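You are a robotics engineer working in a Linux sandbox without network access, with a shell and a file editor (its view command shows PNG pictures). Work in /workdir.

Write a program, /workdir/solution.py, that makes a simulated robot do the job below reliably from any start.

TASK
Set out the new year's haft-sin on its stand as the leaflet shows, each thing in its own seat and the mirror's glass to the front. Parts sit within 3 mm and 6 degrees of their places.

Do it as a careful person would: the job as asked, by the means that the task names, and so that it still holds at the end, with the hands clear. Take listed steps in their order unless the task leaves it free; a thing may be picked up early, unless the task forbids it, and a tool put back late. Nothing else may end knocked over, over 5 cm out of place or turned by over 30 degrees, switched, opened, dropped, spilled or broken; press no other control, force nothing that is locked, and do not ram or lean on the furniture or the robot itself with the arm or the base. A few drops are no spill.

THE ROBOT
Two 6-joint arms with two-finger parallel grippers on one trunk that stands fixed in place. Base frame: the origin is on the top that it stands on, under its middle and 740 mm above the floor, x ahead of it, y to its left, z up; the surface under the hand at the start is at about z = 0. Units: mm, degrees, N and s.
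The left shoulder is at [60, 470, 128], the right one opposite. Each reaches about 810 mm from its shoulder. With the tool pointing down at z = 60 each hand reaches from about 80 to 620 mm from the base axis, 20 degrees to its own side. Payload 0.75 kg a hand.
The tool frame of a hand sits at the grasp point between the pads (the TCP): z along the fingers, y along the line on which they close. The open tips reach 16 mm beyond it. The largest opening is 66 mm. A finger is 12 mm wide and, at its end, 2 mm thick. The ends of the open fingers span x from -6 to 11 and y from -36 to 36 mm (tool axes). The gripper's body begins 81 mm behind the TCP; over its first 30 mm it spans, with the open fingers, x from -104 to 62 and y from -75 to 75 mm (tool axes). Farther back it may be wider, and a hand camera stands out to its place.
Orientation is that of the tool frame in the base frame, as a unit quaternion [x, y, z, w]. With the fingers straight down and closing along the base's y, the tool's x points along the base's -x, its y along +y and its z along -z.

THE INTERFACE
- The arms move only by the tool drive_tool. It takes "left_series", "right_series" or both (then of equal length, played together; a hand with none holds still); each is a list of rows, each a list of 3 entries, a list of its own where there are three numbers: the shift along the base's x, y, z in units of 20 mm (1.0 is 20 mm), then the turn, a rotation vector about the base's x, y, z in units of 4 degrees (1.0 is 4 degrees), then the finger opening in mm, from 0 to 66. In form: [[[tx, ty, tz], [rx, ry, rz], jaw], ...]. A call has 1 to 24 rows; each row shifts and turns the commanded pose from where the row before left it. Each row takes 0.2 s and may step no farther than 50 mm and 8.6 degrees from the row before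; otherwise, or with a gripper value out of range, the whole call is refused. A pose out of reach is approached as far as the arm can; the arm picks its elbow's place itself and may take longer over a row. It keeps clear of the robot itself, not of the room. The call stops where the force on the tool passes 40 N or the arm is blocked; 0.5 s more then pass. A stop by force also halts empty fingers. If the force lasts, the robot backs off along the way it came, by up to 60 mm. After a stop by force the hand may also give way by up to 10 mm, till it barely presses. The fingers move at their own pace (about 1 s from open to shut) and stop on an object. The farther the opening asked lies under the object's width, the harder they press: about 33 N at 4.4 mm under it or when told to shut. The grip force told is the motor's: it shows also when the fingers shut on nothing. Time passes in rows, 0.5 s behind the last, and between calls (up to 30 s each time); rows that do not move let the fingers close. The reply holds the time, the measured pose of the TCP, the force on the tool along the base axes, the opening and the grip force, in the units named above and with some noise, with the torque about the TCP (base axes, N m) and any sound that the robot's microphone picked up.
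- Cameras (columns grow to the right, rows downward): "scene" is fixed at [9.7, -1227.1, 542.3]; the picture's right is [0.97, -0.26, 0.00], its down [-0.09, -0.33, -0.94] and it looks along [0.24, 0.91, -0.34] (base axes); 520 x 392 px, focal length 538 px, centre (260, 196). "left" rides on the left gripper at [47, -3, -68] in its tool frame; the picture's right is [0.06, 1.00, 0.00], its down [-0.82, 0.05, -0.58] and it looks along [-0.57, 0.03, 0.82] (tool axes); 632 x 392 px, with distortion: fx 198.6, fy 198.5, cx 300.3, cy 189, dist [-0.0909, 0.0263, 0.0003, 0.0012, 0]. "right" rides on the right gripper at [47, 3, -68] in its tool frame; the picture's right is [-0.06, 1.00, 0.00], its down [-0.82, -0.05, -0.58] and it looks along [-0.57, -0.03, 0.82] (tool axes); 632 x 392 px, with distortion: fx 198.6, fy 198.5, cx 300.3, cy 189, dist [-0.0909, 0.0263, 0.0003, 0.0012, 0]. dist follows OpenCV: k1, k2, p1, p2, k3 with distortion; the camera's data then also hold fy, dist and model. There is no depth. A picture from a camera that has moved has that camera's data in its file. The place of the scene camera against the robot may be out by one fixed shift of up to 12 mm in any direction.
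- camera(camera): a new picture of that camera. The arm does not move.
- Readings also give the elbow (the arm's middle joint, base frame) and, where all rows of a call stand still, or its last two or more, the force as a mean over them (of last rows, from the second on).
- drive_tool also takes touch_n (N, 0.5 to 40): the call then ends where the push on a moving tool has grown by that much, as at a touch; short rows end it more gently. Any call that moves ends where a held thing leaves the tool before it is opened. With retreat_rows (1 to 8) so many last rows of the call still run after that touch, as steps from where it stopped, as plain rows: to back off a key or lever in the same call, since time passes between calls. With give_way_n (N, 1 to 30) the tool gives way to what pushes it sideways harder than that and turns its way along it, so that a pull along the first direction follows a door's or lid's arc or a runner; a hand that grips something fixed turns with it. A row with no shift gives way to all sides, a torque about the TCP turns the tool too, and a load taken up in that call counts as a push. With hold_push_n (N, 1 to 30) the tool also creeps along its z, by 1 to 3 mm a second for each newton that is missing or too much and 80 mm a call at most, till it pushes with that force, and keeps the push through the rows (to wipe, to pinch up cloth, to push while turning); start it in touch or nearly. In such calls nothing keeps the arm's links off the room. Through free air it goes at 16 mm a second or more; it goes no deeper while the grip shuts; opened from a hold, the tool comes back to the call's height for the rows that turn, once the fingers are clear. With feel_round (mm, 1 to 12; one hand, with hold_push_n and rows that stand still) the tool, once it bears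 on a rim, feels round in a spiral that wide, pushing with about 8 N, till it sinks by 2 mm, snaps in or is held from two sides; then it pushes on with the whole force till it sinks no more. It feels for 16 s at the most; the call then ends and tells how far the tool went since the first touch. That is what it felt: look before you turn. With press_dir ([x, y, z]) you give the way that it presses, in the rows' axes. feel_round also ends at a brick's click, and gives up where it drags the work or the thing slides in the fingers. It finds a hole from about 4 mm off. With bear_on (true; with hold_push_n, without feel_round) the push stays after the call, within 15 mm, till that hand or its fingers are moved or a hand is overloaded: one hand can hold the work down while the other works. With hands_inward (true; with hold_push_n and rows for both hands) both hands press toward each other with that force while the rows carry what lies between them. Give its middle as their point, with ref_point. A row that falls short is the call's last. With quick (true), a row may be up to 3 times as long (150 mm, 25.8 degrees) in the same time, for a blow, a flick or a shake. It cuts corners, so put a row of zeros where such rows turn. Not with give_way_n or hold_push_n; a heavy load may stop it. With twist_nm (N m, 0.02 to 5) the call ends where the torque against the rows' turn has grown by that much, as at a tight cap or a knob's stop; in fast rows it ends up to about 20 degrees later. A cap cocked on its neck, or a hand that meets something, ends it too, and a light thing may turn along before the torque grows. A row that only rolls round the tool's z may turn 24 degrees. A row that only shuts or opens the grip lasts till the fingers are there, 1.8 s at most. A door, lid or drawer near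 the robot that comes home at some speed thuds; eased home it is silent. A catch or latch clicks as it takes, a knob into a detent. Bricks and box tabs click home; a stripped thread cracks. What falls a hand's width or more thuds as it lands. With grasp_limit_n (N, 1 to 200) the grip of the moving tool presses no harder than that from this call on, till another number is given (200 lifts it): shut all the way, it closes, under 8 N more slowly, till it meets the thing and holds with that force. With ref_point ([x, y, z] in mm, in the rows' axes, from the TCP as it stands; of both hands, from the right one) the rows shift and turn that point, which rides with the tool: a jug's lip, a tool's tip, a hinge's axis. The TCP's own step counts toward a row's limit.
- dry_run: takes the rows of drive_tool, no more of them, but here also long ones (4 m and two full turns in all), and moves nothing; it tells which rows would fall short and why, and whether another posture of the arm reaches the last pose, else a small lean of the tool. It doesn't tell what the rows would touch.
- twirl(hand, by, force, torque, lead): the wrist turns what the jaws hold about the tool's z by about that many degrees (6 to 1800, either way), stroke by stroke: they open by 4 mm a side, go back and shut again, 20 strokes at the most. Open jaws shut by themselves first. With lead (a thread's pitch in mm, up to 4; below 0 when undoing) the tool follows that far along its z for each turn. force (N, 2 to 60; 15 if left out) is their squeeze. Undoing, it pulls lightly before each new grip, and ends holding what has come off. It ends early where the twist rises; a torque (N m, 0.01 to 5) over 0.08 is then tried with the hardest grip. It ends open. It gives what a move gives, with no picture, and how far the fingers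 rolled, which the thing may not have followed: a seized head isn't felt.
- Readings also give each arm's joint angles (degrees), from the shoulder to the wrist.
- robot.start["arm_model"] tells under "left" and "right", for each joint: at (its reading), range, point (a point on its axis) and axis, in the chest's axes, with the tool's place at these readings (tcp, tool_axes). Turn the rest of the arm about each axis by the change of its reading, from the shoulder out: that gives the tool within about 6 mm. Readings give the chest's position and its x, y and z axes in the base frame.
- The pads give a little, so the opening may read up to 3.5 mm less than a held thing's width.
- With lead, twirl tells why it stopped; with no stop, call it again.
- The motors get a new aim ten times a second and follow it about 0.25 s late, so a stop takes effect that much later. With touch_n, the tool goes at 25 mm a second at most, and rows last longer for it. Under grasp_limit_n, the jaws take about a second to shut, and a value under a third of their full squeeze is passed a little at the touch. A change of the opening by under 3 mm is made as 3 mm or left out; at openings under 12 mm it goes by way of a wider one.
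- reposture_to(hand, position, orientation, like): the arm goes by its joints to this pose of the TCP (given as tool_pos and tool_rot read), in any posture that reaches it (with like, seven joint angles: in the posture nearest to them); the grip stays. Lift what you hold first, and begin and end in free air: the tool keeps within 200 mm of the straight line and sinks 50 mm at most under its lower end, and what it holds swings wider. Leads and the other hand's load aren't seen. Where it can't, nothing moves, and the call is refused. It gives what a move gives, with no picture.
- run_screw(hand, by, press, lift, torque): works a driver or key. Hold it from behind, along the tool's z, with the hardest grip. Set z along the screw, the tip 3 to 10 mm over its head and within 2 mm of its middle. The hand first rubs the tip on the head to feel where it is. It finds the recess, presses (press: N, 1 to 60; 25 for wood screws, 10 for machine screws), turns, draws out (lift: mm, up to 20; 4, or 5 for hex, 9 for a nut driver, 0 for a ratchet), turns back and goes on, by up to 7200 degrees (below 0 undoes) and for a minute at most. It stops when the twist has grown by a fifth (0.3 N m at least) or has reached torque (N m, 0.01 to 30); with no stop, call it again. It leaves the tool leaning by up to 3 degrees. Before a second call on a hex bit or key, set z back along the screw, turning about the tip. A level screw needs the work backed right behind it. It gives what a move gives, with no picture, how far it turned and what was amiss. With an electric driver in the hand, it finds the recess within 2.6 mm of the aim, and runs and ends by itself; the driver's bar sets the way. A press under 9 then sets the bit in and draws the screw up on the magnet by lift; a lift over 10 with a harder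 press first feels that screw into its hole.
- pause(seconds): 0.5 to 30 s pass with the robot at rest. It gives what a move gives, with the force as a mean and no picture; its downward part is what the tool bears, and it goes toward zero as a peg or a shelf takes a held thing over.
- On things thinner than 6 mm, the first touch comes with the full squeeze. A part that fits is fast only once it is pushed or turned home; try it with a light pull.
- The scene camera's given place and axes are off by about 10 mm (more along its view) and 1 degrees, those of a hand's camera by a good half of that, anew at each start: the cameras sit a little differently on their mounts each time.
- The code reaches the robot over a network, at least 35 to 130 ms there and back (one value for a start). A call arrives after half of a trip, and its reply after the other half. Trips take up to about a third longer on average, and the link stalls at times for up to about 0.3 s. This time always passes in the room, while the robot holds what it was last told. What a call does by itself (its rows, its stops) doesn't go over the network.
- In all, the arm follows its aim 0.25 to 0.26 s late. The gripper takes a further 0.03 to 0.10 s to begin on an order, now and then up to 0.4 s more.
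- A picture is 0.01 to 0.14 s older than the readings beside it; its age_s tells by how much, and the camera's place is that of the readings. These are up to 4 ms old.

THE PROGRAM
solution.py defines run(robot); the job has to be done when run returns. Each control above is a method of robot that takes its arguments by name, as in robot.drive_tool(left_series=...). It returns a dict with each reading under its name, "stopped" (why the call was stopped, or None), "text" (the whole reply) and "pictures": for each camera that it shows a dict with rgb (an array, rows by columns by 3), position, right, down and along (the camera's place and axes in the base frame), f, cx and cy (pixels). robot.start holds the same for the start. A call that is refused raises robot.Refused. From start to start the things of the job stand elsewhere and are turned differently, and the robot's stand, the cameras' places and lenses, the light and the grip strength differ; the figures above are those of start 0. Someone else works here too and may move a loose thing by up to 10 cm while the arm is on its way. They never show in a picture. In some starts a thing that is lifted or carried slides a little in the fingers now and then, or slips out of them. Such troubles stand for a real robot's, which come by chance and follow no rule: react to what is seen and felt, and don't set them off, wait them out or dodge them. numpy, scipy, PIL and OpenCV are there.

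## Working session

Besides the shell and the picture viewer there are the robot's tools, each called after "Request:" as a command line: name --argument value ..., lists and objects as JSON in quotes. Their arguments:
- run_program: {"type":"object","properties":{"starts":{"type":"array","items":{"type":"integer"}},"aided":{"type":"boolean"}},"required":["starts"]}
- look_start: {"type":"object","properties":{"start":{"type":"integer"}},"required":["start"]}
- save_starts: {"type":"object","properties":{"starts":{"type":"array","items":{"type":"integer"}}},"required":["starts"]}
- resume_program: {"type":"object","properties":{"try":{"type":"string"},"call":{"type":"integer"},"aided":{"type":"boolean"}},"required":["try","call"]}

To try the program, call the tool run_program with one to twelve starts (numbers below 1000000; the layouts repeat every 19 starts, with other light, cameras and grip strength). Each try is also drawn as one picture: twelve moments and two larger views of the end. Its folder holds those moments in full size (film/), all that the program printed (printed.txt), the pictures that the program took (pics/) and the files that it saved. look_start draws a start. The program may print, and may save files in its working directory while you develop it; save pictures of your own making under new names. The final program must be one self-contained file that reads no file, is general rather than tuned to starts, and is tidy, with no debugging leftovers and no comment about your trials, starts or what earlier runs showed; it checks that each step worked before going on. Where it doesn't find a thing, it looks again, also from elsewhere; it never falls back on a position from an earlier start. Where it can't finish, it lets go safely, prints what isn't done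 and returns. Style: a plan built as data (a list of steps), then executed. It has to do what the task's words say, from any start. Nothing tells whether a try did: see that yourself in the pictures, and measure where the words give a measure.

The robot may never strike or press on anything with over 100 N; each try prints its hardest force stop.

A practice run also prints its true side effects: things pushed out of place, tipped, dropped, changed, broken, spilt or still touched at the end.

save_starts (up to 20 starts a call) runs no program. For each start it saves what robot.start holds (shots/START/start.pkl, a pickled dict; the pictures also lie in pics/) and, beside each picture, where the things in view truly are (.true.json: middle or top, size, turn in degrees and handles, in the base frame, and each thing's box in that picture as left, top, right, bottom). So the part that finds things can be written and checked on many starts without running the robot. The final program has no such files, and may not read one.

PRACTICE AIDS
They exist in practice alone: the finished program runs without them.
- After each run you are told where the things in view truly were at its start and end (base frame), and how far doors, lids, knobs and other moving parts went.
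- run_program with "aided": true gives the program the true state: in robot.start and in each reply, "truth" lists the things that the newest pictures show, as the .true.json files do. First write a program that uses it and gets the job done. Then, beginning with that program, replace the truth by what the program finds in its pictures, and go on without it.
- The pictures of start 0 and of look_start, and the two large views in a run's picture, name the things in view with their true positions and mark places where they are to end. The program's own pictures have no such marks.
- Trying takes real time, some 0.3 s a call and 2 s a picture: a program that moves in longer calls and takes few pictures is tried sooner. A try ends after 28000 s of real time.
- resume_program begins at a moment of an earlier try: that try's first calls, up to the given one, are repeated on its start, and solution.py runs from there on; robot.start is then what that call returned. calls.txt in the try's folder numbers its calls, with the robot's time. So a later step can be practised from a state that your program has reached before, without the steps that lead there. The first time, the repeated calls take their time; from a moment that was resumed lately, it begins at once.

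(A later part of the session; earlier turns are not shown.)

```bash
cd /workdir && ls && wc -l src/*.py && ls dev runs | tr '\n' ' ' && df -h . | tail -1
```

```text
dev
keep
old
pics
runs
shots
solution.py
src
start0
tab.py
tab.txt
v
   137 src/a_geom.py
   243 src/b_shape.py
   278 src/c_view.py
   203 src/d_arm.py
   214 src/e_see.py
   189 src/f_plan.py
   201 src/g_work.py
   307 src/h_hand.py
   260 src/i_job.py
  2032 total
dev: __pycache__ ba.py build.py calib_off.py cam.py chk.py cmdq.py colst.py cq.py drv.py ed.py ends.py fake.py fake_top.py fing.py fing2.py fing3.py fr.py jfit.py kfit.py kin.py ledge.py lib.py mem.py mnt.py moved.py noise.py osc2.py plan_off.py plot.py prof.py pv.py rec.py rect.py replay.py resume.py side.py sq.sh standfit.py steps.py t1.py t2.py t3.py t_gar.py t_hunt.py t_side.py t_side2.py trk.py vw.py x_dry.py x_egg.py x_fine.py x_osc.py x_side.py x_slip.py x_survey.py x_top.py x_try.py  runs: 002_start1 003_start0 004_start0 004_start1 004_start4 004_start9 005_start2 005_start3 006_start2 007_start5 007_start8 007_start9 008_start2 008_start3 009_start2 010_start2 011_start2 012_start1 012_start8 013_start1 013_start8 014_start1 014_start4 014_start8 014_start9 015_start1 015_start4 015_start8 015_start9 016_start8 017_start8 018_start8 019_start8 020_start1 020_start4 020_start8 020_start9 021_start8 022_start8 023_start8 024_start1 024_start10 024_start6 024_start8 025_start4 025_start8 026_start8 026_start9 027_start11 027_start2 027_start3 027_start7 028_start12 028_start13 028_start14 028_start15 029_start13 030_start16 030_start17 030_start18 030_start5 031_start24 031_start35 031_start36 031_start37 /dev/vda        252G  4.0G   78G   5% /
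```

```bash
cd /workdir && cat src/h_hand.py src/i_job.py
```

```text
# ------------------------------------------------------------------ handling

class Moved(Trouble):
    """A thing isn't where the hand went to take it."""


@dataclass
class Seat:
    """Where a thing is to stand."""
    pose: np.ndarray
    depth: float = 0    # how far its foot is then under a rim
    snug: bool = False  # whether that rim fits the foot closely
    base: Thing = None  # the thing that it stands in

    @property
    def hidden(self):
        """Up to what height the seat hides a thing, and through how wide a mouth that part shows."""
        return self.depth + 2, 23 if self.base and not self.snug else 0

    @property
    def play(self):
        """How far off its place a thing may be let go, where the seat doesn't guide it."""
        return 1.6 if self.depth else 8


LEANS = np.arange(-20, 56, 5)
TOPPLED_LEANS = np.r_[-140:-20:10, 30:141:10]
SPINS = frame(rotation=turn(Z, np.arange(0, 360, 10)))


def grips(thing):
    """The ways to hold a thing, as its poses in the tool's axes, and what each costs."""
    kind, leans = thing.kind, TOPPLED_LEANS if thing.toppled else LEANS
    ways = list(itertools.product([0] if kind.round else [90, -90], leans, [kind.hold]))
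    ways += [(0, lean, hold) for lean in leans for hold in kind.holds if 60 <= abs(lean) <= 120]
    heading, lean, hold = np.array(ways).T
    tools = frame(np.outer(hold, Z), pointing(heading, lean)) @ frame(-PINCH)
    return inverse(tools), (lean / 18) ** 2 * (not thing.toppled) + (kind.hold - hold) / 10


def drop_for(grip, seat):
    """How far above its seat a thing is let go, so that the fingertips stay over the rim."""
    z, x0, x1, _, _ = FINGERTIP[0]
    tips = carry(inverse(grip), [(x0, 0, z), (x1, 0, z)])
    return (seat.depth + 1.5 - tips[..., 2].min(-1)).clip(0)


def upright(pose, pivot=ORIGIN):
    return nudged(pose, np.r_[ORIGIN, to_rotvec(righting(pose[:3, 2]))], pivot)


def settled(thing):
    """A thing's pose, upright unless it was seen to lean clearly."""
    leaning = angle_between(thing.pose[:3, 2], Z) > 5
    return thing.pose if leaning else upright(thing.pose, Z * thing.kind.hold)


def turned_like(seat, pose, kind):
    """The seat's pose for a thing, with a round one keeping the way that it is turned."""
    if not kind.round:
        return seat
    return frame(seat[:3, 3], righting(pose[:3, 2], seat[:3, 2]) @ pose[:3, :3])


def hover(thing, tool):
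    """How far above a pose that grips a thing the open hand is clear of it."""
    return thing.heights.max() - carry(tool, PINCH)[2] + 32


def stances(arm, kind, pose, grip, obstacles):
    """For each grip, the best tool pose that holds a thing at a pose, and what it costs."""
    tools = pose[..., None, :, :] @ (SPINS if kind.round else SPINS[:1]) @ inverse(grip)[:, None]
    cost = np.maximum(strain(arm, tools), strain(arm, shifted(tools, Z * 45)) - 2)
    near = cost < 25
    if near.any():
        balls = body_balls(arm, arm.joints_for(tools[near]), min(kind.width + 12, OPEN), loaded=False)
        gap = gaps(*balls, obstacles)
        cost[near] += np.where(gap.min(0) > 1, (((14 - gap) / 5).clip(0) ** 2).sum(0), np.inf)
    cost[~near] = np.inf
    return tools[np.arange(len(grip)), cost.argmin(1)], cost.min(1)


class Handler(Workplace):
    """Picks things up and puts them down, going by the hands' cameras."""

    def __init__(self, robot):
        super().__init__(robot)
        self.lost = []

    def stances_at(self, arm, thing, seat, grip):
        poses = shifted(seat.pose, np.outer(drop_for(grip, seat), Z))
        floor = min(TRAY_TOP, Thing(thing.kind, seat.pose).heights.min() - 1.5)
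        return stances(arm, thing.kind, poses, grip, self.clutter(thing, seat.base, floor=floor))

    def stance(self, arm, thing, seat, grip):
        tools, cost = self.stances_at(arm, thing, seat, grip[None])
        note('  stance',cost,arm.joints_for(tools[0])) #D
        if np.isinf(cost[0]):
            raise NoWay(f"the {arm.side} hand has no room for the {thing.kind.name}")
        return tools[0]

    def look_by_stand(self, arm):
        """Takes a picture, and corrects the arm's pose by where it shows the stand."""
        arm.correction = np.eye(4)
        view = arm.look()
        fit = fit_edges([self.unhidden(view)], STAND, self.stand, [3, 3, 3, 0.5, 0.5, 0.5], (5, 4, 3, 2, 2))
        note('  drift',fit.share,fit.hits,offset(fit.pose,self.stand)) #D
        if fit.share > 0.5:
            arm.correction = self.stand @ inverse(fit.pose)
        return arm.locate(view)

    def watch(self, view, thing, search, edge_on=False):
        """Measures a loose thing anew; it is a Trouble if it isn't there."""
        kind, looks = thing.kind, [self.unhidden(view, thing)]
        if thing.toppled and search > 5:
            self.spot(thing, [view], 25)
        tilt = 4 if thing.toppled else 0.3
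        if edge_on:
            fit = measure(looks, kind, settled(thing), [8, 0.05, 0.05, 0.01, 0.3, 4], [search, 0, 0, 0, 0, 0])
        else:
            fit = measure(looks, kind, settled(thing), [8, 8, 2, tilt, tilt, 4], [search, search, 3, 0, 0, 0])
            fit = surest(fit, measure(looks, kind, fit.pose, [4] * 6, [1.5, 1.5, 0, 5, 5, 0]))
        colours = area_score(looks, kind, fit.pose) if thing.toppled else resemblance(looks, kind.signs, fit.pose[None])[0]
        note('  watch',kind.name,fit.share,fit.hits,colours,offset(fit.pose,thing.pose,Z*kind.hold),fit.pose[:3,3],truth(kind,fit.pose)) #D
        there = fit.hits >= 20 and fit.share > (0.4 if colours > 0.3 else 0.55 if edge_on else 0.65)
        if not there or fit.share < 0.72 and kind.round:
            if self.spot(thing, [view], 100):
                there &= length(offset(thing.pose, fit.pose, Z * kind.hold)[:2]) < 5
            elif not there:
                self.lost.append(thing)
        if not there:
            raise Moved(f"the {kind.name} isn't where it was")
        thing.pose = fit.pose

    def watch_neighbours(self, view, thing):
        """Finds the things round one that have been moved since they were seen."""
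        for other in self.things:
            if other is not thing and length(other.place - thing.place) < 160 and not self.on_stand(other.place):
                look = self.unhidden(view, other)
                if clearness(*look, other.middle) > 0.002 and resemblance([look], other.kind.signs, other.pose[None]) < 0.1:
                    note('  neighbour',other.kind.name,other.place,truth(other.kind,other.pose)) #D
                    self.spot(other, [view])

    def watch_load(self, arm, views, hidden=(-np.inf,)):
        """Measures how a thing lies in the hand, where it may have slid; a flat one takes a second camera."""
        thing, kind, tool = arm.load, arm.load.kind, arm.tool
        thing.pose = tool @ arm.grip
        if not kind.round and len(views) == 1:
            return
        looks = [(copy.copy(view), self.unhidden(view, thing)[1]) for view in views]
        for view, _ in looks:
            view.pose = inverse(tool) @ view.pose
        fit = measure(looks, kind, arm.first_grip, [1.5, 0.7, 1.5, 0.6, 0.8, 0.6], [3, 0, 3, 0, 0, 0], hidden)
        slid = measure(looks, kind, arm.grip, [6, 1, 6, 4, 8, 2], [8, 0, 8, 5, 12, 0], hidden)
        note('  load',fit.share,fit.hits,'%.0f/%.0f'%(fit.merit,slid.merit),offset(surest(fit,slid).pose,arm.grip,Z*kind.hold),carry(surest(fit,slid).pose,Z*kind.hold),truth(kind,tool@fit.pose)) #D
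        if surest(fit, slid) is slid and slid.share > 0.6:
            fit, arm.first_grip = slid, slid.pose
        if fit.share > 0.3:
            arm.grip, thing.pose = fit.pose, tool @ fit.pose
        elif hidden[0] < 0:
            raise Trouble(f"the {kind.name} can't be made out in the {arm.side} hand")

    def face(self, arm, target):
        """Brings an empty hand to where it sees a point from the front; tells whether it got there."""
        arm.jaw = OPEN
        poses, cost = viewpoints(arm, target, (160, 190, 220, 260), self.obstacles(arm), ahead=26, room=28)
        sight = target - carry(poses, arm.mount[:3, 3])
        distance = length(sight, axis=1)
        cost += 12 * length(sight / distance[:, None] - (0.8, 0, -0.6), axis=1) + distance / 40
        for pose in poses[np.argsort(cost)[:3]]:
            with suppress(NoWay):
                self.travel(arm, pose)
                return True
        return False

    def pick(self, arm, thing, grip):
        kind = thing.kind
        self.park(self.other(arm))
        arm.correction = np.eye(4)
        if not kind.round and self.face(arm, thing.middle):
            self.watch(arm.look(), thing, 10)
        arm.jaw = min(kind.width + (13 if thing.toppled else 22), OPEN)
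        tool = self.stance(arm, thing, Seat(settled(thing)), grip)
        self.travel(arm, shifted(tool, Z * hover(thing, tool)))
        for rise, search in ((hover(thing, tool) - 18, 10), (0, 3)):
            view = arm.look()
            self.watch(view, thing, search, edge_on=not kind.round)
            if rise:
                self.watch_neighbours(view, thing)
                self.stance(arm, thing, Seat(settled(thing)), grip)
            tool = turned_like(settled(thing), tool @ grip, kind) @ inverse(grip)
            if length(offset(tool, arm.tool)[3:]) > 16:
                raise Moved(f"the {kind.name} lies otherwise than it seemed")
            for _ in range(3):
                arm.glide(shifted(tool, Z * rise))
                miss = offset(shifted(tool, Z * rise), arm.tool, PINCH)
                note('  glide',miss) #D
                if length(miss[:2]) < 1.6 and abs(miss[2]) < 1.8 + rise / 6:
                    break
        if thing.home is None or kind.stands and not self.on_stand(thing.place):
            thing.home = settled(thing)
        arm.set_jaw(0, grasp_limit_n=kind.squeeze)
        note('  shut',arm.opening,Rec.last[arm.side+'_finger_force']) #D
        if not -9 < arm.opening - kind.width < 4:
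            self.lost.append(thing)
            raise Trouble(f"the {kind.name} wasn't gripped")
        arm.load, arm.grip, arm.clamped = thing, inverse(arm.tool) @ thing.pose, arm.opening
        arm.grip[1, 3] -= carry(arm.grip, Z * kind.hold)[1]
        arm.first_grip = arm.grip
        arm.glide(shifted(arm.tool, Z * 38), pace=6)
        self.watch_load(arm, [arm.look()])

    def sight(self, arm, watchers, seat, hidden=(-np.inf,)):
        """Measures the load and its seat in the same pictures; returns the pose that the load is to have."""
        by_stand = self.on_stand(seat.pose[:3, 3])
        views = [self.look_by_stand(each) if by_stand else each.look() for each in watchers]
        self.watch_load(arm, views, hidden)
        goal, base = seat.pose, seat.base
        if base:
            looks = [self.unhidden(view, base) for view in views]
            fit = measure(looks, base.kind, base.pose, [1, 1, 0.3, 0.2, 0.2, 1], [0] * 6, [SEAT_DEPTH])
            note('  base',fit.share,fit.hits,offset(fit.pose,base.pose)) #D
            goal = upright(fit.pose @ inverse(base.pose) @ goal)
        return turned_like(goal, arm.load.pose, arm.load.kind)

    def aim(self, arm, watchers, seat):
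        """Brings the load's foot just above its seat; returns the height that it is to come down to."""
        for rounds in range(3):
            goal = shifted(self.sight(arm, watchers, seat), Z * drop_for(arm.grip, seat))
            entry, foot = shifted(goal, Z * (seat.depth - 2) * seat.snug), arm.grip[:3, 3]
            miss = entry[:2, 3] - arm.landing(arm.joints, foot, entry[2, 3])
            note('  aim',miss,'up',arm.load.place[2]-entry[2,3],'tilt',angle_between(arm.load.pose[:3,2],goal[:3,2]),'drop',drop_for(arm.grip,seat)) #D
            if rounds and length(miss) < 0.3 * seat.play + 0.2 * rounds:
                break
            arm.line_up(entry @ inverse(arm.grip), foot, 9, 0.3 * seat.play)
        return goal[2, 3]

    def press_home(self, arm, watchers, seat, bottom):
        """Lowers the load till it is stopped; tells whether it is then down in its seat."""
        foot, drop, rim = arm.grip[:3, 3], drop_for(arm.grip, seat), bottom + seat.depth
        caught = seat.snug and arm.lower(foot, rim - 6.5) > rim - 3
        if not caught:
            height = arm.lower(foot, bottom if drop else bottom - 3)
            if height > bottom + 1.2:
                height = arm.lower(foot, bottom if drop else height - 5)
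            caught = seat.snug and height > bottom + 3.5
        if caught:
            note('  caught',arm.load.place[2]-bottom) #D
            arm.feel_round()
        height = arm.load.place[2]
        miss = carry(inverse(self.sight(arm, watchers, seat, seat.hidden)), arm.load.place) - Z * drop
        note('  down',height-bottom,'seen',miss,'tilt',angle_between(arm.load.pose[:3,2],Z)) #D
        return miss[2] < 3.5 and length(miss[:2]) < (5 if seat.snug else seat.play)

    def put(self, arm, seat):
        """Sets the load into a seat and lets go; returns the arms whose cameras are on it."""
        thing, kind = arm.load, arm.load.kind
        above = seat.depth + 24 - drop_for(arm.grip, seat)
        self.travel(arm, shifted(self.stance(arm, thing, seat, arm.grip), Z * above))
        watchers = [arm]
        if not kind.round and self.face(self.other(arm), seat.pose[:3, 3] + Z * 60):
            watchers.append(self.other(arm))
        for _ in range(4):
            bottom = self.aim(arm, watchers, seat)
            if self.press_home(arm, watchers, seat, bottom):
                break
            arm.glide(shifted(arm.tool, Z * (bottom + seat.depth * seat.snug + 12 - thing.place[2])), free=False)
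            arm.anchor()
        else:
            raise Trouble(f"the {kind.name} doesn't go into its seat")
        self.let_go(arm)
        thing.pose = turned_like(seat.pose, thing.pose, kind)
        return watchers

    def let_go(self, arm):
        """Takes the pressure off, opens the fingers and lifts the hand clear."""
        thing, arm.load = arm.load, None
        arm.steer(arm.joints, still=1)
        arm.set_jaw(thing.kind.width + 10)
        arm.glide(shifted(arm.tool, Z * hover(thing, arm.tool)))

    def sits(self, views, thing, seat):
        """Whether these views show a thing in its seat."""
        kind, looks = thing.kind, [self.unhidden(view, thing) for view in views]
        guess = turned_like(seat.pose, thing.pose, kind)
        fit = measure(looks, kind, guess, [1, 1, 0.7, 0.7, 0.7, 3], [1.5, 1.5, 0, 0, 0, 0], seat.hidden)
        free = measure(looks, kind, guess, [5, 5, 5, 8, 8, 3], [3, 3, 5, 5, 5, 0], seat.hidden)
        note('  check',fit.share,fit.hits,'%.0f/%.0f'%(fit.merit,free.merit),offset(fit.pose,guess,Z*kind.height/2),offset(free.pose,guess,Z*kind.height/2),truth(kind,fit.pose)) #D
        fit = surest(fit, free)
        miss = offset(fit.pose, turned_like(seat.pose, fit.pose, kind), Z * kind.height / 2)
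        if fit.share < 0.4 or fit.hits < 12:
            return False
        thing.pose = fit.pose
        return length(miss[:2]) < (2.7 if seat.snug else 2.1) and abs(miss[2]) < 3.2 and length(miss[3:]) < 4.5

    def check(self, watchers, thing, seat):
        """Whether a thing sits in its seat; in doubt, it is looked at from other places too."""
        views = [self.look_by_stand(arm) for arm in watchers]
        if views and self.sits(views, thing, seat):
            return True
        for arm in itertools.islice(self.visit(seat.pose[:3, 3] + Z * thing.kind.height / 2, (130, 160, 200), 2), 2):
            views.append(self.look_by_stand(arm))
            if self.sits(views, thing, seat):
                return True
        return False


# ------------------------------------------------------------------- the job

@dataclass(eq=False)
class Step:
    """One thing to set out, on the stand or in what an earlier step has set there."""
    name: str
    kind: Kind
    place: tuple      # of its foot
    depth: float      # how far that is under the seat's rim
    snug: bool = True
    base: str = None


def in_board(name, kind, x, y):
    return Step(name, kind, (x, y, BOARD_TOP - SEAT_DEPTH), SEAT_DEPTH)


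PLAN = [
    Step("left candlestick", STICK, (BACK_ROW, STICK_Y, STEP_TOP - SEAT_DEPTH), SEAT_DEPTH),
    Step("right candlestick", STICK, (BACK_ROW, -STICK_Y, STEP_TOP - SEAT_DEPTH), SEAT_DEPTH),
    Step("left candle", CANDLE, (0, 0, 51.5), 15, base="left candlestick"),
    Step("right candle", CANDLE, (0, 0, 51.5), 15, base="right candlestick"),
    Step("mirror", MIRROR, (BACK_ROW, 0, STEP_TOP - 13.5), 13.5),
    in_board("oleaster bowl", OLEASTER_BOWL, MIDDLE_ROW, -76),
    in_board("sprout bowl", SPROUT_BOWL, MIDDLE_ROW, 0),
    in_board("pudding bowl", PUDDING_BOWL, MIDDLE_ROW, 76),
    Step("blue egg", BLUE_EGG, (0, -CUP_Y, 29), 10.5, snug=False),
    Step("red egg", RED_EGG, (0, CUP_Y, 29), 10.5, snug=False),
    in_board("purple bowl", PURPLE_BOWL, FRONT_ROW, -114),
    in_board("coin bowl", COIN_BOWL, FRONT_ROW, -38),
    in_board("yellow bowl", YELLOW_BOWL, FRONT_ROW, 38),
    in_board("sumac bowl", SUMAC_BOWL, FRONT_ROW, 114),
    Step("garlic", GARLIC, (0, 0, 11.5), 22.7, snug=False, base="purple bowl"),
    Step("apple", APPLE, (0, 0, 11.5), 22.7, snug=False, base="yellow bowl"),
]
STEPS = {step.name: step for step in PLAN}

ROUNDS = 3                        # through the plan, while something is left to do
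ATTEMPTS = 9                      # to move one thing, each with a new grip
RELAY = ((70, 180), (-130, 131))  # where one arm may set a thing down for the other
RELAY_COST = 7.0


class Job(Handler):
    """Works through the plan, and gets over what goes wrong."""

    def __init__(self, robot):
        super().__init__(robot)
        self.done = {}     # the things that sit in their seats, by the names of the steps
        self.shunned = []  # (thing, arm, grip) that came to nothing

    def seat(self, step):
        """A step's seat; a loose one is midway between where the plan and its base have it."""
        base = self.done.get(step.base)
        pose = (self.seat(STEPS[step.base]).pose if step.base else self.stand) @ frame(step.place)
        if base:
            pose = shifted(pose, (carry(base.pose, step.place) - pose[:3, 3]) * (1 if step.snug else 0.5))
        return Seat(pose, step.depth, step.snug, base)

    def thing_for(self, step):
        """The nearest thing of a step's kind that isn't set out yet."""
        if step.kind in self.missing():
            self.search_table()
        loose = [t for t in self.things if t.kind is step.kind and t not in self.done.values()]
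        place = self.seat(step).pose[:3, 3]
        return min(loose, key=lambda thing: length(thing.place - place), default=None)

    def free_spots(self, thing, room, count):
        """The roomiest places between the arms, with at least some room round them."""
        places = grid(*RELAY, 22)
        spare = clearance(places[:, None] + Z * 10, room, self.clutter(thing)[1:])
        order = np.argsort(abs(places[:, 1]) / 10 - spare.clip(0, 40))
        return places[order[spare[order] > 6][:count]]

    def stops(self, thing):
        """Where a thing can be stood for a while."""
        if thing.kind.stands:
            return [Seat(frame(place)) for place in self.free_spots(thing, thing.kind.radius, 5)]
        return [Seat(thing.home, 15, True)] if thing.home is not None and thing.home[2, 2] > 0.99 else []

    def beds(self, thing, tilt):
        """Ways to lay a thing down on its side."""
        kind = thing.kind
        return [Seat(shifted(kind.resting(turn(Z, heading) @ turn(Y, tilt)), place))
                for place in self.free_spots(thing, max(kind.radius, kind.height / 2), 1)
                for heading in range(0, 360, 45)]

    def choose(self, thing, seat, direct):
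        """(arm, grip, where to) for the best way to bring a thing to, or toward, its seat; or None."""
        def costs(where, pose=thing.pose):
            grip, price = grips(Thing(thing.kind, pose))
            return np.array([self.stances_at(arm, thing, where, grip)[1] + price / 2 for arm in self.arms])

        def cheapest(start, ends):
            return min((costs(start, start.pose) + costs(end, start.pose)).min() for end in ends)

        take, stops, grip = costs(Seat(settled(thing))), self.stops(thing), grips(thing)[0]
        for failed, arm, held in self.shunned:
            take[self.arms.index(arm)] += 5 * (failed is thing) * (length(offset(grip, held)[:, 3:], axis=1) < 12)
        ways = [(take + costs(seat), seat)] if direct and not (thing.toppled and thing.kind.stands) else []
        if all(cost.min() > RELAY_COST for cost, _ in ways) and (thing.toppled or thing.kind.stands):
            ways += [(take + costs(stop) + RELAY_COST + cheapest(stop, [seat]), stop) for stop in stops]
        if all(cost.min() > 3 * RELAY_COST for cost, _ in ways) and thing.toppled:
            ends = stops[:2] if thing.kind.stands else stops + [seat]
            ways += [(take + costs(bed) + 3 * RELAY_COST + cheapest(bed, ends), bed)
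                     for bed in self.beds(thing, min(angle_between(thing.pose[:3, 2], Z), 92)) if ends]
        cost, target = min(ways, key=lambda way: way[0].min(), default=(np.array(np.inf), None))
        if np.isinf(cost.min()):
            return None
        side, number = np.unravel_index(cost.argmin(), cost.shape)
        note('choose',thing.kind.name,self.arms[side].side,cost.min(),'direct',target is seat,'lean',angle_between(grip[number][:3,2],-Z),target.pose[:3,3],target.pose[:3,2]) #D
        return self.arms[side], grip[number], target

    def move(self, thing, arm, grip, target):
        """Moves a thing with one grip; returns the arms whose cameras are then on it."""
        try:
            self.pick(arm, thing, grip)
            return self.put(arm, target)
        except Trouble as trouble:
            if not isinstance(trouble, Moved) and not arm.slipped:
                self.shunned.append((thing, arm, grip))
            raise

    def set_back(self, arm):
        """Sets the load down where it came from, or wherever else it can."""
        thing = arm.load
        homes = [Seat(thing.home)] if thing.kind.stands and thing.home[2, 2] > 0.99 else []
        for seat in homes + self.stops(thing) + self.beds(thing, 90):
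            with suppress(NoWay):
                self.put(arm, seat)
                return
        raise Trouble(f"there is no place to set the {thing.kind.name} down")

    def recover(self):
        """Frees both hands after a Trouble, and looks for what has been lost."""
        for arm in self.arms:
            if arm.slipped:
                self.lost.append(arm.load)
                arm.load = None
            if not arm.load and arm.jaw == 0:
                arm.set_jaw(arm.opening + 12)
            if clearance(*body_balls(arm, arm.joints[None], arm.opening), self.obstacles(arm)) < 12:
                arm.glide(shifted(arm.tool, Z * 35), pace=6, free=False)
            if arm.load:
                self.set_back(arm)
        while self.lost:
            self.find_again(self.lost.pop())

    def make_room(self, thing, seat):
        """Takes a neighbour of a thing to a free spot, a loose one if that will do; tells whether one has gone."""
        done = self.done
        fixed = [thing, seat.base] + [self.seat(STEPS[name]).base for name in done]
        near = [t for t in self.things if t.kind.stands and t not in fixed and length(t.middle - thing.middle) < 110]
        for other in sorted(near, key=lambda t: length(t.middle - thing.middle) + 40 * (t in done.values())):
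            place, self.done = other.middle, {name: t for name, t in done.items() if t is not other}
            self.perform(next(step for step in PLAN[::-1] if step.kind is other.kind), direct=False)
            if length(other.middle - place) > 10:
                return True
        self.done = done
        return False

    def fell_home(self, step):
        """Whether a step's thing, lost over its seat and seen nowhere else, has fallen into that seat."""
        seat = self.seat(step)
        for thing in self.vanished:
            near = length((thing.place - seat.pose[:3, 3])[:2]) < 60
            if thing.kind is step.kind and near and self.check([], thing, seat):
                self.vanished.remove(thing)
                self.things.append(thing)
                self.done[step.name] = thing
                return True
        return False

    def perform(self, step, direct=True):
        """Brings a step's thing to its seat, or else only to a free spot."""
        note('STEP',step.name,direct) #D
        troubled = False
        for _ in range(ATTEMPTS):
            try:
                if troubled:
                    self.recover()
                    if self.fell_home(step):
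                        return
                troubled, thing, seat = False, self.thing_for(step), self.seat(step)
                way = thing and self.choose(thing, seat, direct)
                if thing and not way and direct and self.make_room(thing, seat):
                    continue
                if not way:
                    note('TROUBLE','no way' if thing else 'not found') #D
                    print(f"{step.name}: " + ("neither hand has room for it" if thing else "it isn't to be seen"))
                    return
                watchers = self.move(thing, *way)
                if way[-1] is seat:
                    if not self.check(watchers, thing, seat):
                        raise Trouble(f"the {thing.kind.name} doesn't sit right")
                    self.done[step.name] = thing
                if step.name in self.done or not direct:
                    return
            except Trouble as trouble:
                note('TROUBLE',trouble) #D
                print(f"{step.name}: {trouble}")
                troubled = True
        with suppress(Trouble):
            self.recover()

    def behind_stand(self, step):
        """Whether the candles and the mirror, once set out, would bar the way to a step's thing."""
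        places = [carry(inverse(self.stand), t.place) for t in self.things if t.kind is step.kind]
        return step.kind.stands and step.kind is not STICK and any(x > 108 and abs(y) < 190 for x, y, _ in places)

    def review(self):
        """Looks at all that is set out once more, and strikes off what doesn't sit."""
        note('STEP','review') #D
        views = [self.look_by_stand(arm) for arm in self.visit(carry(self.stand, Z * 40), (220, 260), 2)]
        for name, thing in list(self.done.items()):
            seat, pose = self.seat(STEPS[name]), thing.pose
            if not self.sits(views, thing, seat):
                thing.pose = pose
                if not self.check([], thing, seat):
                    note('STRUCK',name) #D
                    del self.done[name]

    def work(self):
        self.survey()
        for step in filter(self.behind_stand, PLAN):
            self.perform(step, direct=False)
        for _ in range(ROUNDS):
            for step in PLAN:
                if any(arm.load for arm in self.arms):
                    raise Trouble("a hand can't be freed")
                if step.name not in self.done and (step.base is None or step.base in self.done):
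                    self.perform(step)
            self.review()
            if len(self.done) == len(PLAN):
                return

    def finish(self):
        """Lets go of what is still held, as low as can be, and takes the hands away."""
        for arm in self.arms:
            with suppress(Trouble):
                if arm.load:
                    with suppress(Trouble):
                        arm.send([shifted(arm.command, -Z * arm.load.place[2])], touch_n=6)
                    self.let_go(arm)
        for arm in self.arms * 2:
            with suppress(Trouble):
                self.park(arm)


def run(robot):
    job = Job(robot)
    try:
        job.work()
    except Trouble as trouble:
        print(f"Giving up: {trouble}")
    job.finish()
    left = [step.name for step in PLAN if step.name not in job.done]
    print("Not done: " + ", ".join(left) if left else "The haft-sin is set out.")
```

```bash
cd /workdir && cat src/d_arm.py src/f_plan.py
```

```text
# ---------------------------------------------------------------------- arms

class Trouble(Exception):
    """A move or a step didn't go as it should."""


class NoWay(Trouble):
    """A move wasn't begun, for want of room."""


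# How far an arm may be out: joint zeros, place of its base, shift and turn of its camera.
FLAW_SPREAD = np.array([2, 1, 1, 4, 4, 5, 10, 10, 4, 6, 6, 6, 0.6, 0.6, 0.6])
LEARNING = np.array([0.25, 0.4, 0.45, 0.25, 0.3, 0.25])  # how much of a joint's miss is put down to sag
OPEN = 66.0


def trailing(joints):
    """By how many degrees gravity pulls each joint off its aim, and friction holds it back."""
    _, lift, elbow, roll, pitch, _ = np.radians(joints).T
    hand = np.sin(lift + elbow) * np.cos(pitch) + np.cos(lift + elbow) * np.sin(pitch) * np.cos(roll)
    weight = 0.2 * np.cos(lift) + np.sin(lift) + 0.75 * np.sin(lift + elbow) + 0.13 * hand
    gravity = np.outer(weight, [0, 0.9, 0, 0, 0, 0]) + np.outer(hand, [0, 0, 0.1, 0, 0.58, 0]) + [0, 0, 0.5, 0, 0, 0]
    return gravity, np.outer(abs(weight), [0, 0.48, 0, 0, 0, 0]) + [0.28, 0.08, 0.42, 0.1, 0.08, 0.25]


def camera_pose(picture):
    axes = np.array([picture[axis] for axis in ("right", "down", "along")]).T
    return frame(picture["position"], Rotation.from_matrix(axes).as_matrix())


class Arm:
    """An arm and its camera; it drives to true poses despite friction and false readings."""

    def __init__(self, robot, side):
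        self.robot, self.side = robot, side
        model = robot.start["arm_model"][side]
        self.linkage = Linkage(np.add(robot.start["chest position"], model["point"][1]),
                               np.sign(model["axis"][0][2]))
        self.flaws, self.sag = np.zeros(len(FLAW_SPREAD)), np.zeros(6)
        self.correction = np.eye(4)              # of the tool's pose, by the latest sight of the stand
        self.jaw = self.clamped = OPEN           # the opening asked for, and that at which the load was gripped
        self.load = None
        self.grip = self.first_grip = np.eye(4)  # the load's pose in the tool, now and as it was taken
        self.read(robot.pause(seconds=1))
        self.command, self.adrift = self.linkage.forward(self.joints), True  # adrift: it is only a guess
        self.mount = inverse(self.command) @ camera_pose(self.picture())

    def read(self, reply):
        """Takes up a reply; the tool's place refines the joints' rounded angles."""
        joints = np.delete(reply[self.side + "_joint angles"], 2)
        tips = self.linkage.forward(joints + np.eye(7, 6) * 0.01)[:, :3, 3]
        slope = (tips[:6] - tips[6]).T / 0.01
        miss = reply[self.side + "_tool_pos"] - tips[6]
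        self.joints = joints + slope.T @ np.linalg.solve(slope @ slope.T + np.eye(3), miss)
        self.opening = reply[self.side + "_opening"]
        if self.load:
            self.load.pose = self.tool @ self.grip

    def tool_at(self, joints, flaws=None):
        flaws = self.flaws if flaws is None else flaws
        return self.correction @ shifted(self.linkage.forward(joints + flaws[:6]), flaws[6:9])

    def eye(self, flaws=None):
        """The camera's true pose in the tool's axes."""
        return nudged(self.mount, (self.flaws if flaws is None else flaws)[9:])

    def joints_for(self, poses):
        return self.linkage.solve(shifted(inverse(self.correction) @ poses, -self.flaws[6:9])) - self.flaws[:6]

    @property
    def tool(self):
        return self.tool_at(self.joints)

    @property
    def slipped(self):
        return self.load and self.opening < max(self.clamped - 6, 2)

    def picture(self):
        return self.robot.camera(camera=self.side)["pictures"][self.side]

    def look(self):
        view = View(self.picture(), self.joints, self.opening)
        dump(self) #D
        return self.locate(view)

    def locate(self, view):
        view.tool = self.tool_at(view.joints)
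        view.pose = view.tool @ self.eye()
        return view

    def call(self, control, **arguments):
        """Calls a control that moves this arm; it is a Trouble if that stops or falls short."""
        reply = control(**arguments)
        self.read(reply)
        complaint = (self.slipped and f"the {self.load.kind.name} has slipped out" or reply["stopped"]
                     or "out of reach" in reply["text"] and "a pose is out of reach")
        if complaint:
            self.command = self.linkage.forward(self.joints) if reply["stopped"] else self.holding()
            self.adrift = True
            raise Trouble(f"{self.side} arm: {complaint}")

    def reposture(self, pose):
        """Goes to a pose by the joints if it can, after which the commanded pose is known exactly."""
        with suppress(self.robot.Refused):
            self.call(self.robot.reposture_to, hand=self.side, position=list(pose[:3, 3]),
                      orientation=list(Rotation.from_matrix(pose[:3, :3]).as_quat()),
                      like=list(np.insert(self.linkage.solve(pose), 2, 0)))
            self.command, self.adrift = pose, False
        if self.adrift: note('  reposture refused',self.joints) #D

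    def holding(self):
        """The commanded pose that keeps the arm where it is."""
        return self.linkage.forward(self.joints + self.sag - trailing(self.joints[None])[0][0])

    def anchor(self):
        """In free air, makes sure of the commanded pose if it is only a guess."""
        if self.adrift:
            self.reposture(self.holding())

    def send(self, commands, jaw=None, still=2, **options):
        """Plays commanded poses, one to a row, and then rests for some rows."""
        self.jaw = self.jaw if jaw is None else float(np.clip(jaw, 0, OPEN))
        rows = []
        for pose in commands:
            step, self.command = offset(pose, self.command), pose
            count = int(max(length(step[:3]) / 45, length(step[3:]) / 8)) + 1
            rows += [[list(step[:3] / 20 / count), list(step[3:] / 4 / count), self.jaw]] * count
        rows += [[[0, 0, 0], [0, 0, 0], self.jaw]] * still
        for first in range(0, len(rows), 24):
            self.call(self.robot.drive_tool, **{self.side + "_series": rows[first:first + 24]}, **options)

    def steer(self, path, still=2, free=True):
        """Drives through joint angles, leading each joint by its sag and friction.

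        After a move through free air, what is left of the miss corrects the sag.
        """
        path = np.atleast_2d(path)
        steps = np.diff(np.vstack([self.joints, path]), axis=0)
        way = np.sign(steps) * (abs(steps) > 0.01)
        gravity, friction = trailing(path)
        self.send(self.linkage.forward(path + self.sag - gravity + friction * way), still=still)
        if free and not self.adrift:
            self.sag += LEARNING * (path[-1] - self.joints).clip(-1, 1) * abs(way[-1])

    def glide(self, goal, pace=9, free=True):
        """Drives straight to a pose, by about `pace` mm to a row."""
        step = offset(goal, self.tool)
        rows = int(length(step * np.repeat([1, 4], 3)) / pace) + 2
        self.steer(self.joints_for(nudged(self.tool, np.outer(np.arange(1, rows + 1) / rows, step))), free=free)

    def set_jaw(self, jaw, **options):
        self.send([], jaw, still=3, **options)

    def feel_round(self):
        """Feels in a spiral for the seat on whose rim the load bears, and presses it in."""
        with suppress(Trouble):  # to find the seat counts as a stop
            self.send([], still=3, hold_push_n=4, feel_round=4.5, press_dir=[0, 0, -1])
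            self.command, self.adrift = self.holding(), True
        note('  felt',Rec.last['stopped'],[l for l in Rec.last['text'].split('\n') if 'went' in l]) #D

    def at_height(self, joints, point, height):
        """These joint angles with the shoulder turned to bring a point of the tool to a height."""
        joints = np.array(joints)
        for _ in range(3):
            here = carry(self.tool_at(joints), point)
            lever = length(here[:2] - self.linkage.shoulder[:2])
            joints[1] += np.degrees((here[2] - height) / lever)
        return joints

    def landing(self, joints, point, height):
        return carry(self.tool_at(self.at_height(joints, point, height)), point)[:2]

    def line_up(self, pose, point, rise, tolerance):
        """Hovers so that the shoulder alone can then lower a point of the tool to its place.

        Friction makes the big joints coarse, so the last trimming is left to the wrist.
        """
        goal = carry(pose, point)
        hover = self.at_height(self.joints_for(pose), point, goal[2] + rise)
        for attempt in range(7):
            landing = self.landing(self.joints, point, goal[2])
            miss, wanted = goal[:2] - landing, self.joints.copy()
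            astray = abs(hover - self.joints) > [0.3, np.inf, 0.6, 1.5, 1.5, 0.7]
            too_high = carry(self.tool, point)[2] - goal[2] - rise
            note('  line',miss,'dz',too_high,'dq',hover-self.joints) #D
            if astray.any():
                wanted = np.where(astray | (abs(hover - self.joints) > 0.15), hover, wanted)
            elif length(miss) > tolerance + 0.05 * attempt:
                slope = np.array([self.landing(self.joints + step, point, goal[2]) - landing
                                  for step in np.eye(6)[3:5]]).T
                wanted[3:5] += slope.T @ np.linalg.solve(slope @ slope.T + 0.1 * np.eye(2), miss)
            elif abs(too_high) < 0.4 * rise:
                return
            level = self.at_height(wanted, point, goal[2] + rise)
            wanted[1] = level[1] if abs(level[1] - self.joints[1]) > 0.03 * rise else self.joints[1]
            self.steer(np.linspace(self.joints, wanted, int(abs(wanted - self.joints).max() / 1.2) + 2)[1:])

    def lower(self, point, height):
        """Lowers a point of the tool by the shoulder alone; returns the height that it gets to."""
        rows = int(abs(carry(self.tool, point)[2] - height) / 3) + 2
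        self.steer(np.linspace(self.joints, self.at_height(self.joints, point, height), rows + 1)[1:], free=False)
        return carry(self.tool, point)[2]


# ------------------------------------------------------------- keeping clear

PINCH = np.array([3.9, 0, 12])  # the point of the tool between the fingertips
REACH = 585                     # how far from its shoulder a wrist is taken
CRUISE = 105                    # an empty hand stays this high, over whatever may have been moved
KNUCKLES = [(0, 33, -36), (0, -33, -36)]
KNUCKLE_ROOM = 172              # the robot keeps these points of a hand nearly so far from its arm's foot
HAND_BALLS = np.array([(x, y, -82, 16) for x in (-11, 11) for y in range(-60, 61, 20)]
                      + [(52, 0, -76, 13), (35, 0, -92, 17), (-80, 0, -116, 29), (-45, 0, -108, 24)]
                      + [(0, 0, z, 34) for z in (-115, -145, -175, -200)], float)


def slab(pose, half_x, half_y, top, radius=0.0, bottom=-1000.0, at=(0, 0)):
    """An obstacle: an upright block with rounded corners; with no sides left, a post."""
    return (*carry(pose, (*at, 0))[:2], np.radians(yaw_of(pose)), half_x, half_y, radius, bottom, top)


def post(place, radius, top, bottom=-1000.0):
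    return slab(frame(place), 0, 0, top, radius, bottom)


def slabs_of(thing):
    kind, pose = thing.kind, thing.pose
    if not kind.round:
        return [slab(pose, 7, half, pose[2, 3] + top) for half, top in ((50, 122), (38, 140), (18, 151))]
    if not thing.toppled:
        return [post(thing.middle, kind.radius, pose[2, 3] + kind.height)]
    middles = carry(pose, np.outer(np.linspace(0.15, 0.85, 5) * kind.height, Z))
    return [post(middle, kind.radius, thing.heights.max()) for middle in middles]


def load_balls(kind):
    if not kind.round:
        return np.array([(0, y, z, 6) for z, half in zip(range(6, 150, 12), [20, 20] + [44] * 7 + [38, 30, 15])
                         for y in np.linspace(-half, half, 9)])
    return np.array([(*point, 0) for z in np.linspace(0, kind.height, 5) for point in ring(kind.radius, z, count=12)])


def body_balls(arm, joints, jaw, loaded=True):
    """Middles and radii of balls that fill an arm, its hand and its load."""
    cuts = np.array([FINGERTIP[0], FINGERTIP[1], (-45, -24, 26, 5, 30), (-68, -26, 26, 6, 38)])
    along = [np.interp(np.arange(-66, 16, 9), cuts[::-1, 0], column[::-1]) for column in cuts.T]
    fingers = [(x, side * (jaw / 2 + y), z, 0) for z, x0, x1, y0, y1 in zip(*along) for side in (1, -1)
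               for x, y in ((x0, y0), (x1, y0), (x0, y1), (x1, y1), ((x0 + x1) / 2, y1))]
    balls = np.vstack([fingers, HAND_BALLS])
    if arm.load and loaded:
        load = load_balls(arm.load.kind)
        balls = np.vstack([balls, np.c_[carry(arm.grip, load[:, :3]), load[:, 3]]])
    tools = arm.tool_at(joints)
    wrist, elbow = carry(tools, -HAND * Z), arm.linkage.elbow(joints)
    forearm = np.stack([wrist + part * (elbow - wrist) for part in np.linspace(0.12, 1, 8)], -2)
    return (np.concatenate([carry(tools, balls[:, :3]), forearm], -2), np.r_[balls[:, 3], [38] * 8])


def gaps(middles, radii, obstacles):
    """For each obstacle, how near each set of balls comes to it."""
    found = []
    for x, y, yaw, half_x, half_y, radius, bottom, top in obstacles:
        dx, dy, z = middles[..., 0] - x, middles[..., 1] - y, middles[..., 2]
        beside = np.hypot((abs(dx * np.cos(yaw) + dy * np.sin(yaw)) - half_x).clip(0),
                          (abs(dy * np.cos(yaw) - dx * np.sin(yaw)) - half_y).clip(0)) - radius
        above = np.maximum(z - top, bottom - z)
        gap = np.hypot(beside.clip(0), above.clip(0)) + np.maximum(beside, above).clip(None, 0)
        found.append((gap - radii).min(1))
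    return np.array(found)


def clearance(middles, radii, obstacles):
    return gaps(middles, radii, obstacles).min(0)


def allowed(joints):
    return ((joints > JOINT_LOW) & (joints < JOINT_HIGH)).all(-1)


def strain(arm, poses):
    """How awkward tool poses are for an arm; infinite where it can't take them."""
    joints = arm.joints_for(poses)
    stretch = length(carry(poses, -HAND * Z) - arm.linkage.shoulder, axis=-1)
    knuckles = carry(arm.linkage.forward(joints), KNUCKLES) - arm.linkage.shoulder * (1, 1, 0.12)
    cramp = KNUCKLE_ROOM - length(knuckles, axis=-1).min(-1)
    excesses = [(stretch - 510) / 35, cramp / 5, abs(joints[..., 3]) / 45, abs(joints[..., 5]) / 110,
                (45 - joints[..., 4]) / 15, (joints[..., 2] - 150) / 15]
    return np.where(allowed(joints), (np.clip(excesses, 0, None) ** 2).sum(0), np.inf)


def swing(arm, start, end, parts):
    """Poses between two, with the wrist going round the shoulder and the hand's slope kept."""
    def split(pose):
        wrist = carry(pose, -HAND * Z) - arm.linkage.shoulder
        bearing = np.degrees(np.arctan2(wrist[1], wrist[0]))
        heading = np.degrees(np.arctan2(-pose[0, 1], pose[1, 1]))
        values = [bearing, length(wrist[:2]), wrist[2], (heading - bearing + 180) % 360 - 180]
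        return np.array(values), turn(Z, -heading) @ pose[:3, :3]

    (a, slope_a), (b, slope_b) = split(start), split(end)
    bearing, out, up, heading = (a + np.outer(parts, b - a)).T
    rotation = turn(Z, bearing + heading) @ from_rotvec(np.outer(parts, to_rotvec(slope_b @ slope_a.T))) @ slope_a
    wrist = arm.linkage.shoulder + turn(Z, bearing)[..., 0] * out[:, None] + np.outer(up, Z)
    return frame(wrist + HAND * rotation[..., 2], rotation)


def extent(arm, start, end):
    """The length of a swing, with a degree counted as 4 mm."""
    poses = swing(arm, start, end, np.linspace(0, 1, 5))
    return length(offset(poses[1:], poses[:-1]) * np.repeat([1, 4], 3), axis=1).sum()


def raised(arm, pose, level):
    """The pose lifted to a level, as far as the arm's reach and joints let it."""
    pose = shifted(pose, Z * max(level - pose[2, 3], 0))
    wrist = carry(pose, -HAND * Z) - arm.linkage.shoulder
    out = length(wrist[:2])
    excess = max(out - np.sqrt(max(REACH ** 2 - wrist[2] ** 2, 0)), 0)
    joints = arm.joints_for(shifted(pose, -excess * wrist * [1, 1, 0] / out))
    return arm.tool_at(joints.clip(JOINT_LOW + 1, JOINT_HIGH - 1))


def routes(arm, start, goal):
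    """Ways from start to goal as lists of poses: up and over first, then round about."""
    levels = np.arange(max(min(start[2, 3], goal[2, 3]), 0 if arm.load else CRUISE), 340, 22)
    ends = [(raised(arm, start, level), raised(arm, goal, level)) for level in levels]
    for out, back in ends:
        yield [start, out, back, goal]
    for detour in (50, 100, 160):
        for (out, back), part in itertools.product(ends[::2], (0.5, 0.8, 0.2)):
            for aside in ring(detour, 0, count=8):
                yield [start, out, shifted(swing(arm, out, back, [part])[0], aside), back, goal]


def plan_route(arm, goal, obstacles, jaw, room=16):
    """The first route that leaves room all the way (less only near its ends), else the roomiest."""
    ends = np.array([arm.tool, goal])
    at_ends = clearance(*body_balls(arm, arm.joints_for(ends), jaw), obstacles)
    best, best_spare = None, -np.inf
    for route in routes(arm, *ends):
        poses = np.vstack([swing(arm, a, b, np.linspace(0, 1, int(extent(arm, a, b) / 10) + 2)[1:])
                           for a, b in zip(route, route[1:])])
        away = length(poses[:, None, :2, 3] - ends[:, :2, 3], axis=2)
        joints = arm.joints_for(poses)
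        if not allowed(joints[length(poses[:, :3, 3] - ends[0, :3, 3], axis=1) > 30]).all():
            continue
        wanted = np.minimum((at_ends - 1 + 0.2 * away).min(1), room)
        spare = (clearance(*body_balls(arm, joints, jaw), obstacles) - wanted).min()
        if spare > best_spare:
            best, best_spare = route, spare
        if spare >= 0:
            break
    note('  route',arm.side,best_spare,at_ends,*[p[:3,3].round() for p in best or []]) #D
    if best_spare < -0.6 * room:
        raise NoWay(f"the {arm.side} arm has no clear way")
    return best


def follow(arm, route, pace):
    """Drives a route at about `pace` mm to a row, easing in and out of each leg."""
    path = []
    for a, b in zip(route, route[1:]):
        size = extent(arm, a, b)
        if size > 1:
            rows = int(size / pace + np.sqrt(size) / 4) + 2
            parts = np.r_[np.linspace(0, 1, rows + 1)[1:], 1]
            path.extend(arm.joints_for(swing(arm, a, b, (parts + (1 - np.cos(np.pi * parts)) / 2) / 2)))
    if path:
        arm.steer(path[:-1])


def viewpoints(arm, target, distances, obstacles, ahead=9, room=22):
    """Clear tool poses whose camera has a point `ahead` degrees off the fingers' way, with their strain."""
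    toward = target - arm.linkage.shoulder
    bearing = np.degrees(np.arctan2(toward[1], toward[0]))
    heading, lean, distance = np.array(list(itertools.product(range(-75, 76, 15), range(-10, 41, 10), distances))).T
    rotation = pointing(bearing + heading, lean)
    camera = target - pointing(bearing + heading, lean + ahead)[..., 2] * distance[:, None]
    poses = frame(camera - rotation @ arm.mount[:3, 3], rotation)
    cost = strain(arm, poses)
    good = (cost < 6) & (clearance(*body_balls(arm, arm.joints_for(poses), OPEN), obstacles) > room)
    return poses[good], cost[good]


def varied(arm, poses, cost, count):
    """Some of the poses: the easiest, and then those that differ most from the ones chosen."""
    chosen, joints = list(np.argsort(cost)[:1]), arm.joints_for(poses) * [3, 2, 1, 1.5, 1.5, 0.5]
    while 0 < len(chosen) < min(count, len(poses)):
        unlike = length(joints[:, None] - joints[chosen], axis=2).min(1)
        chosen.append(np.argmax(unlike / (1 + 0.1 * cost)))
    return poses[chosen]
```

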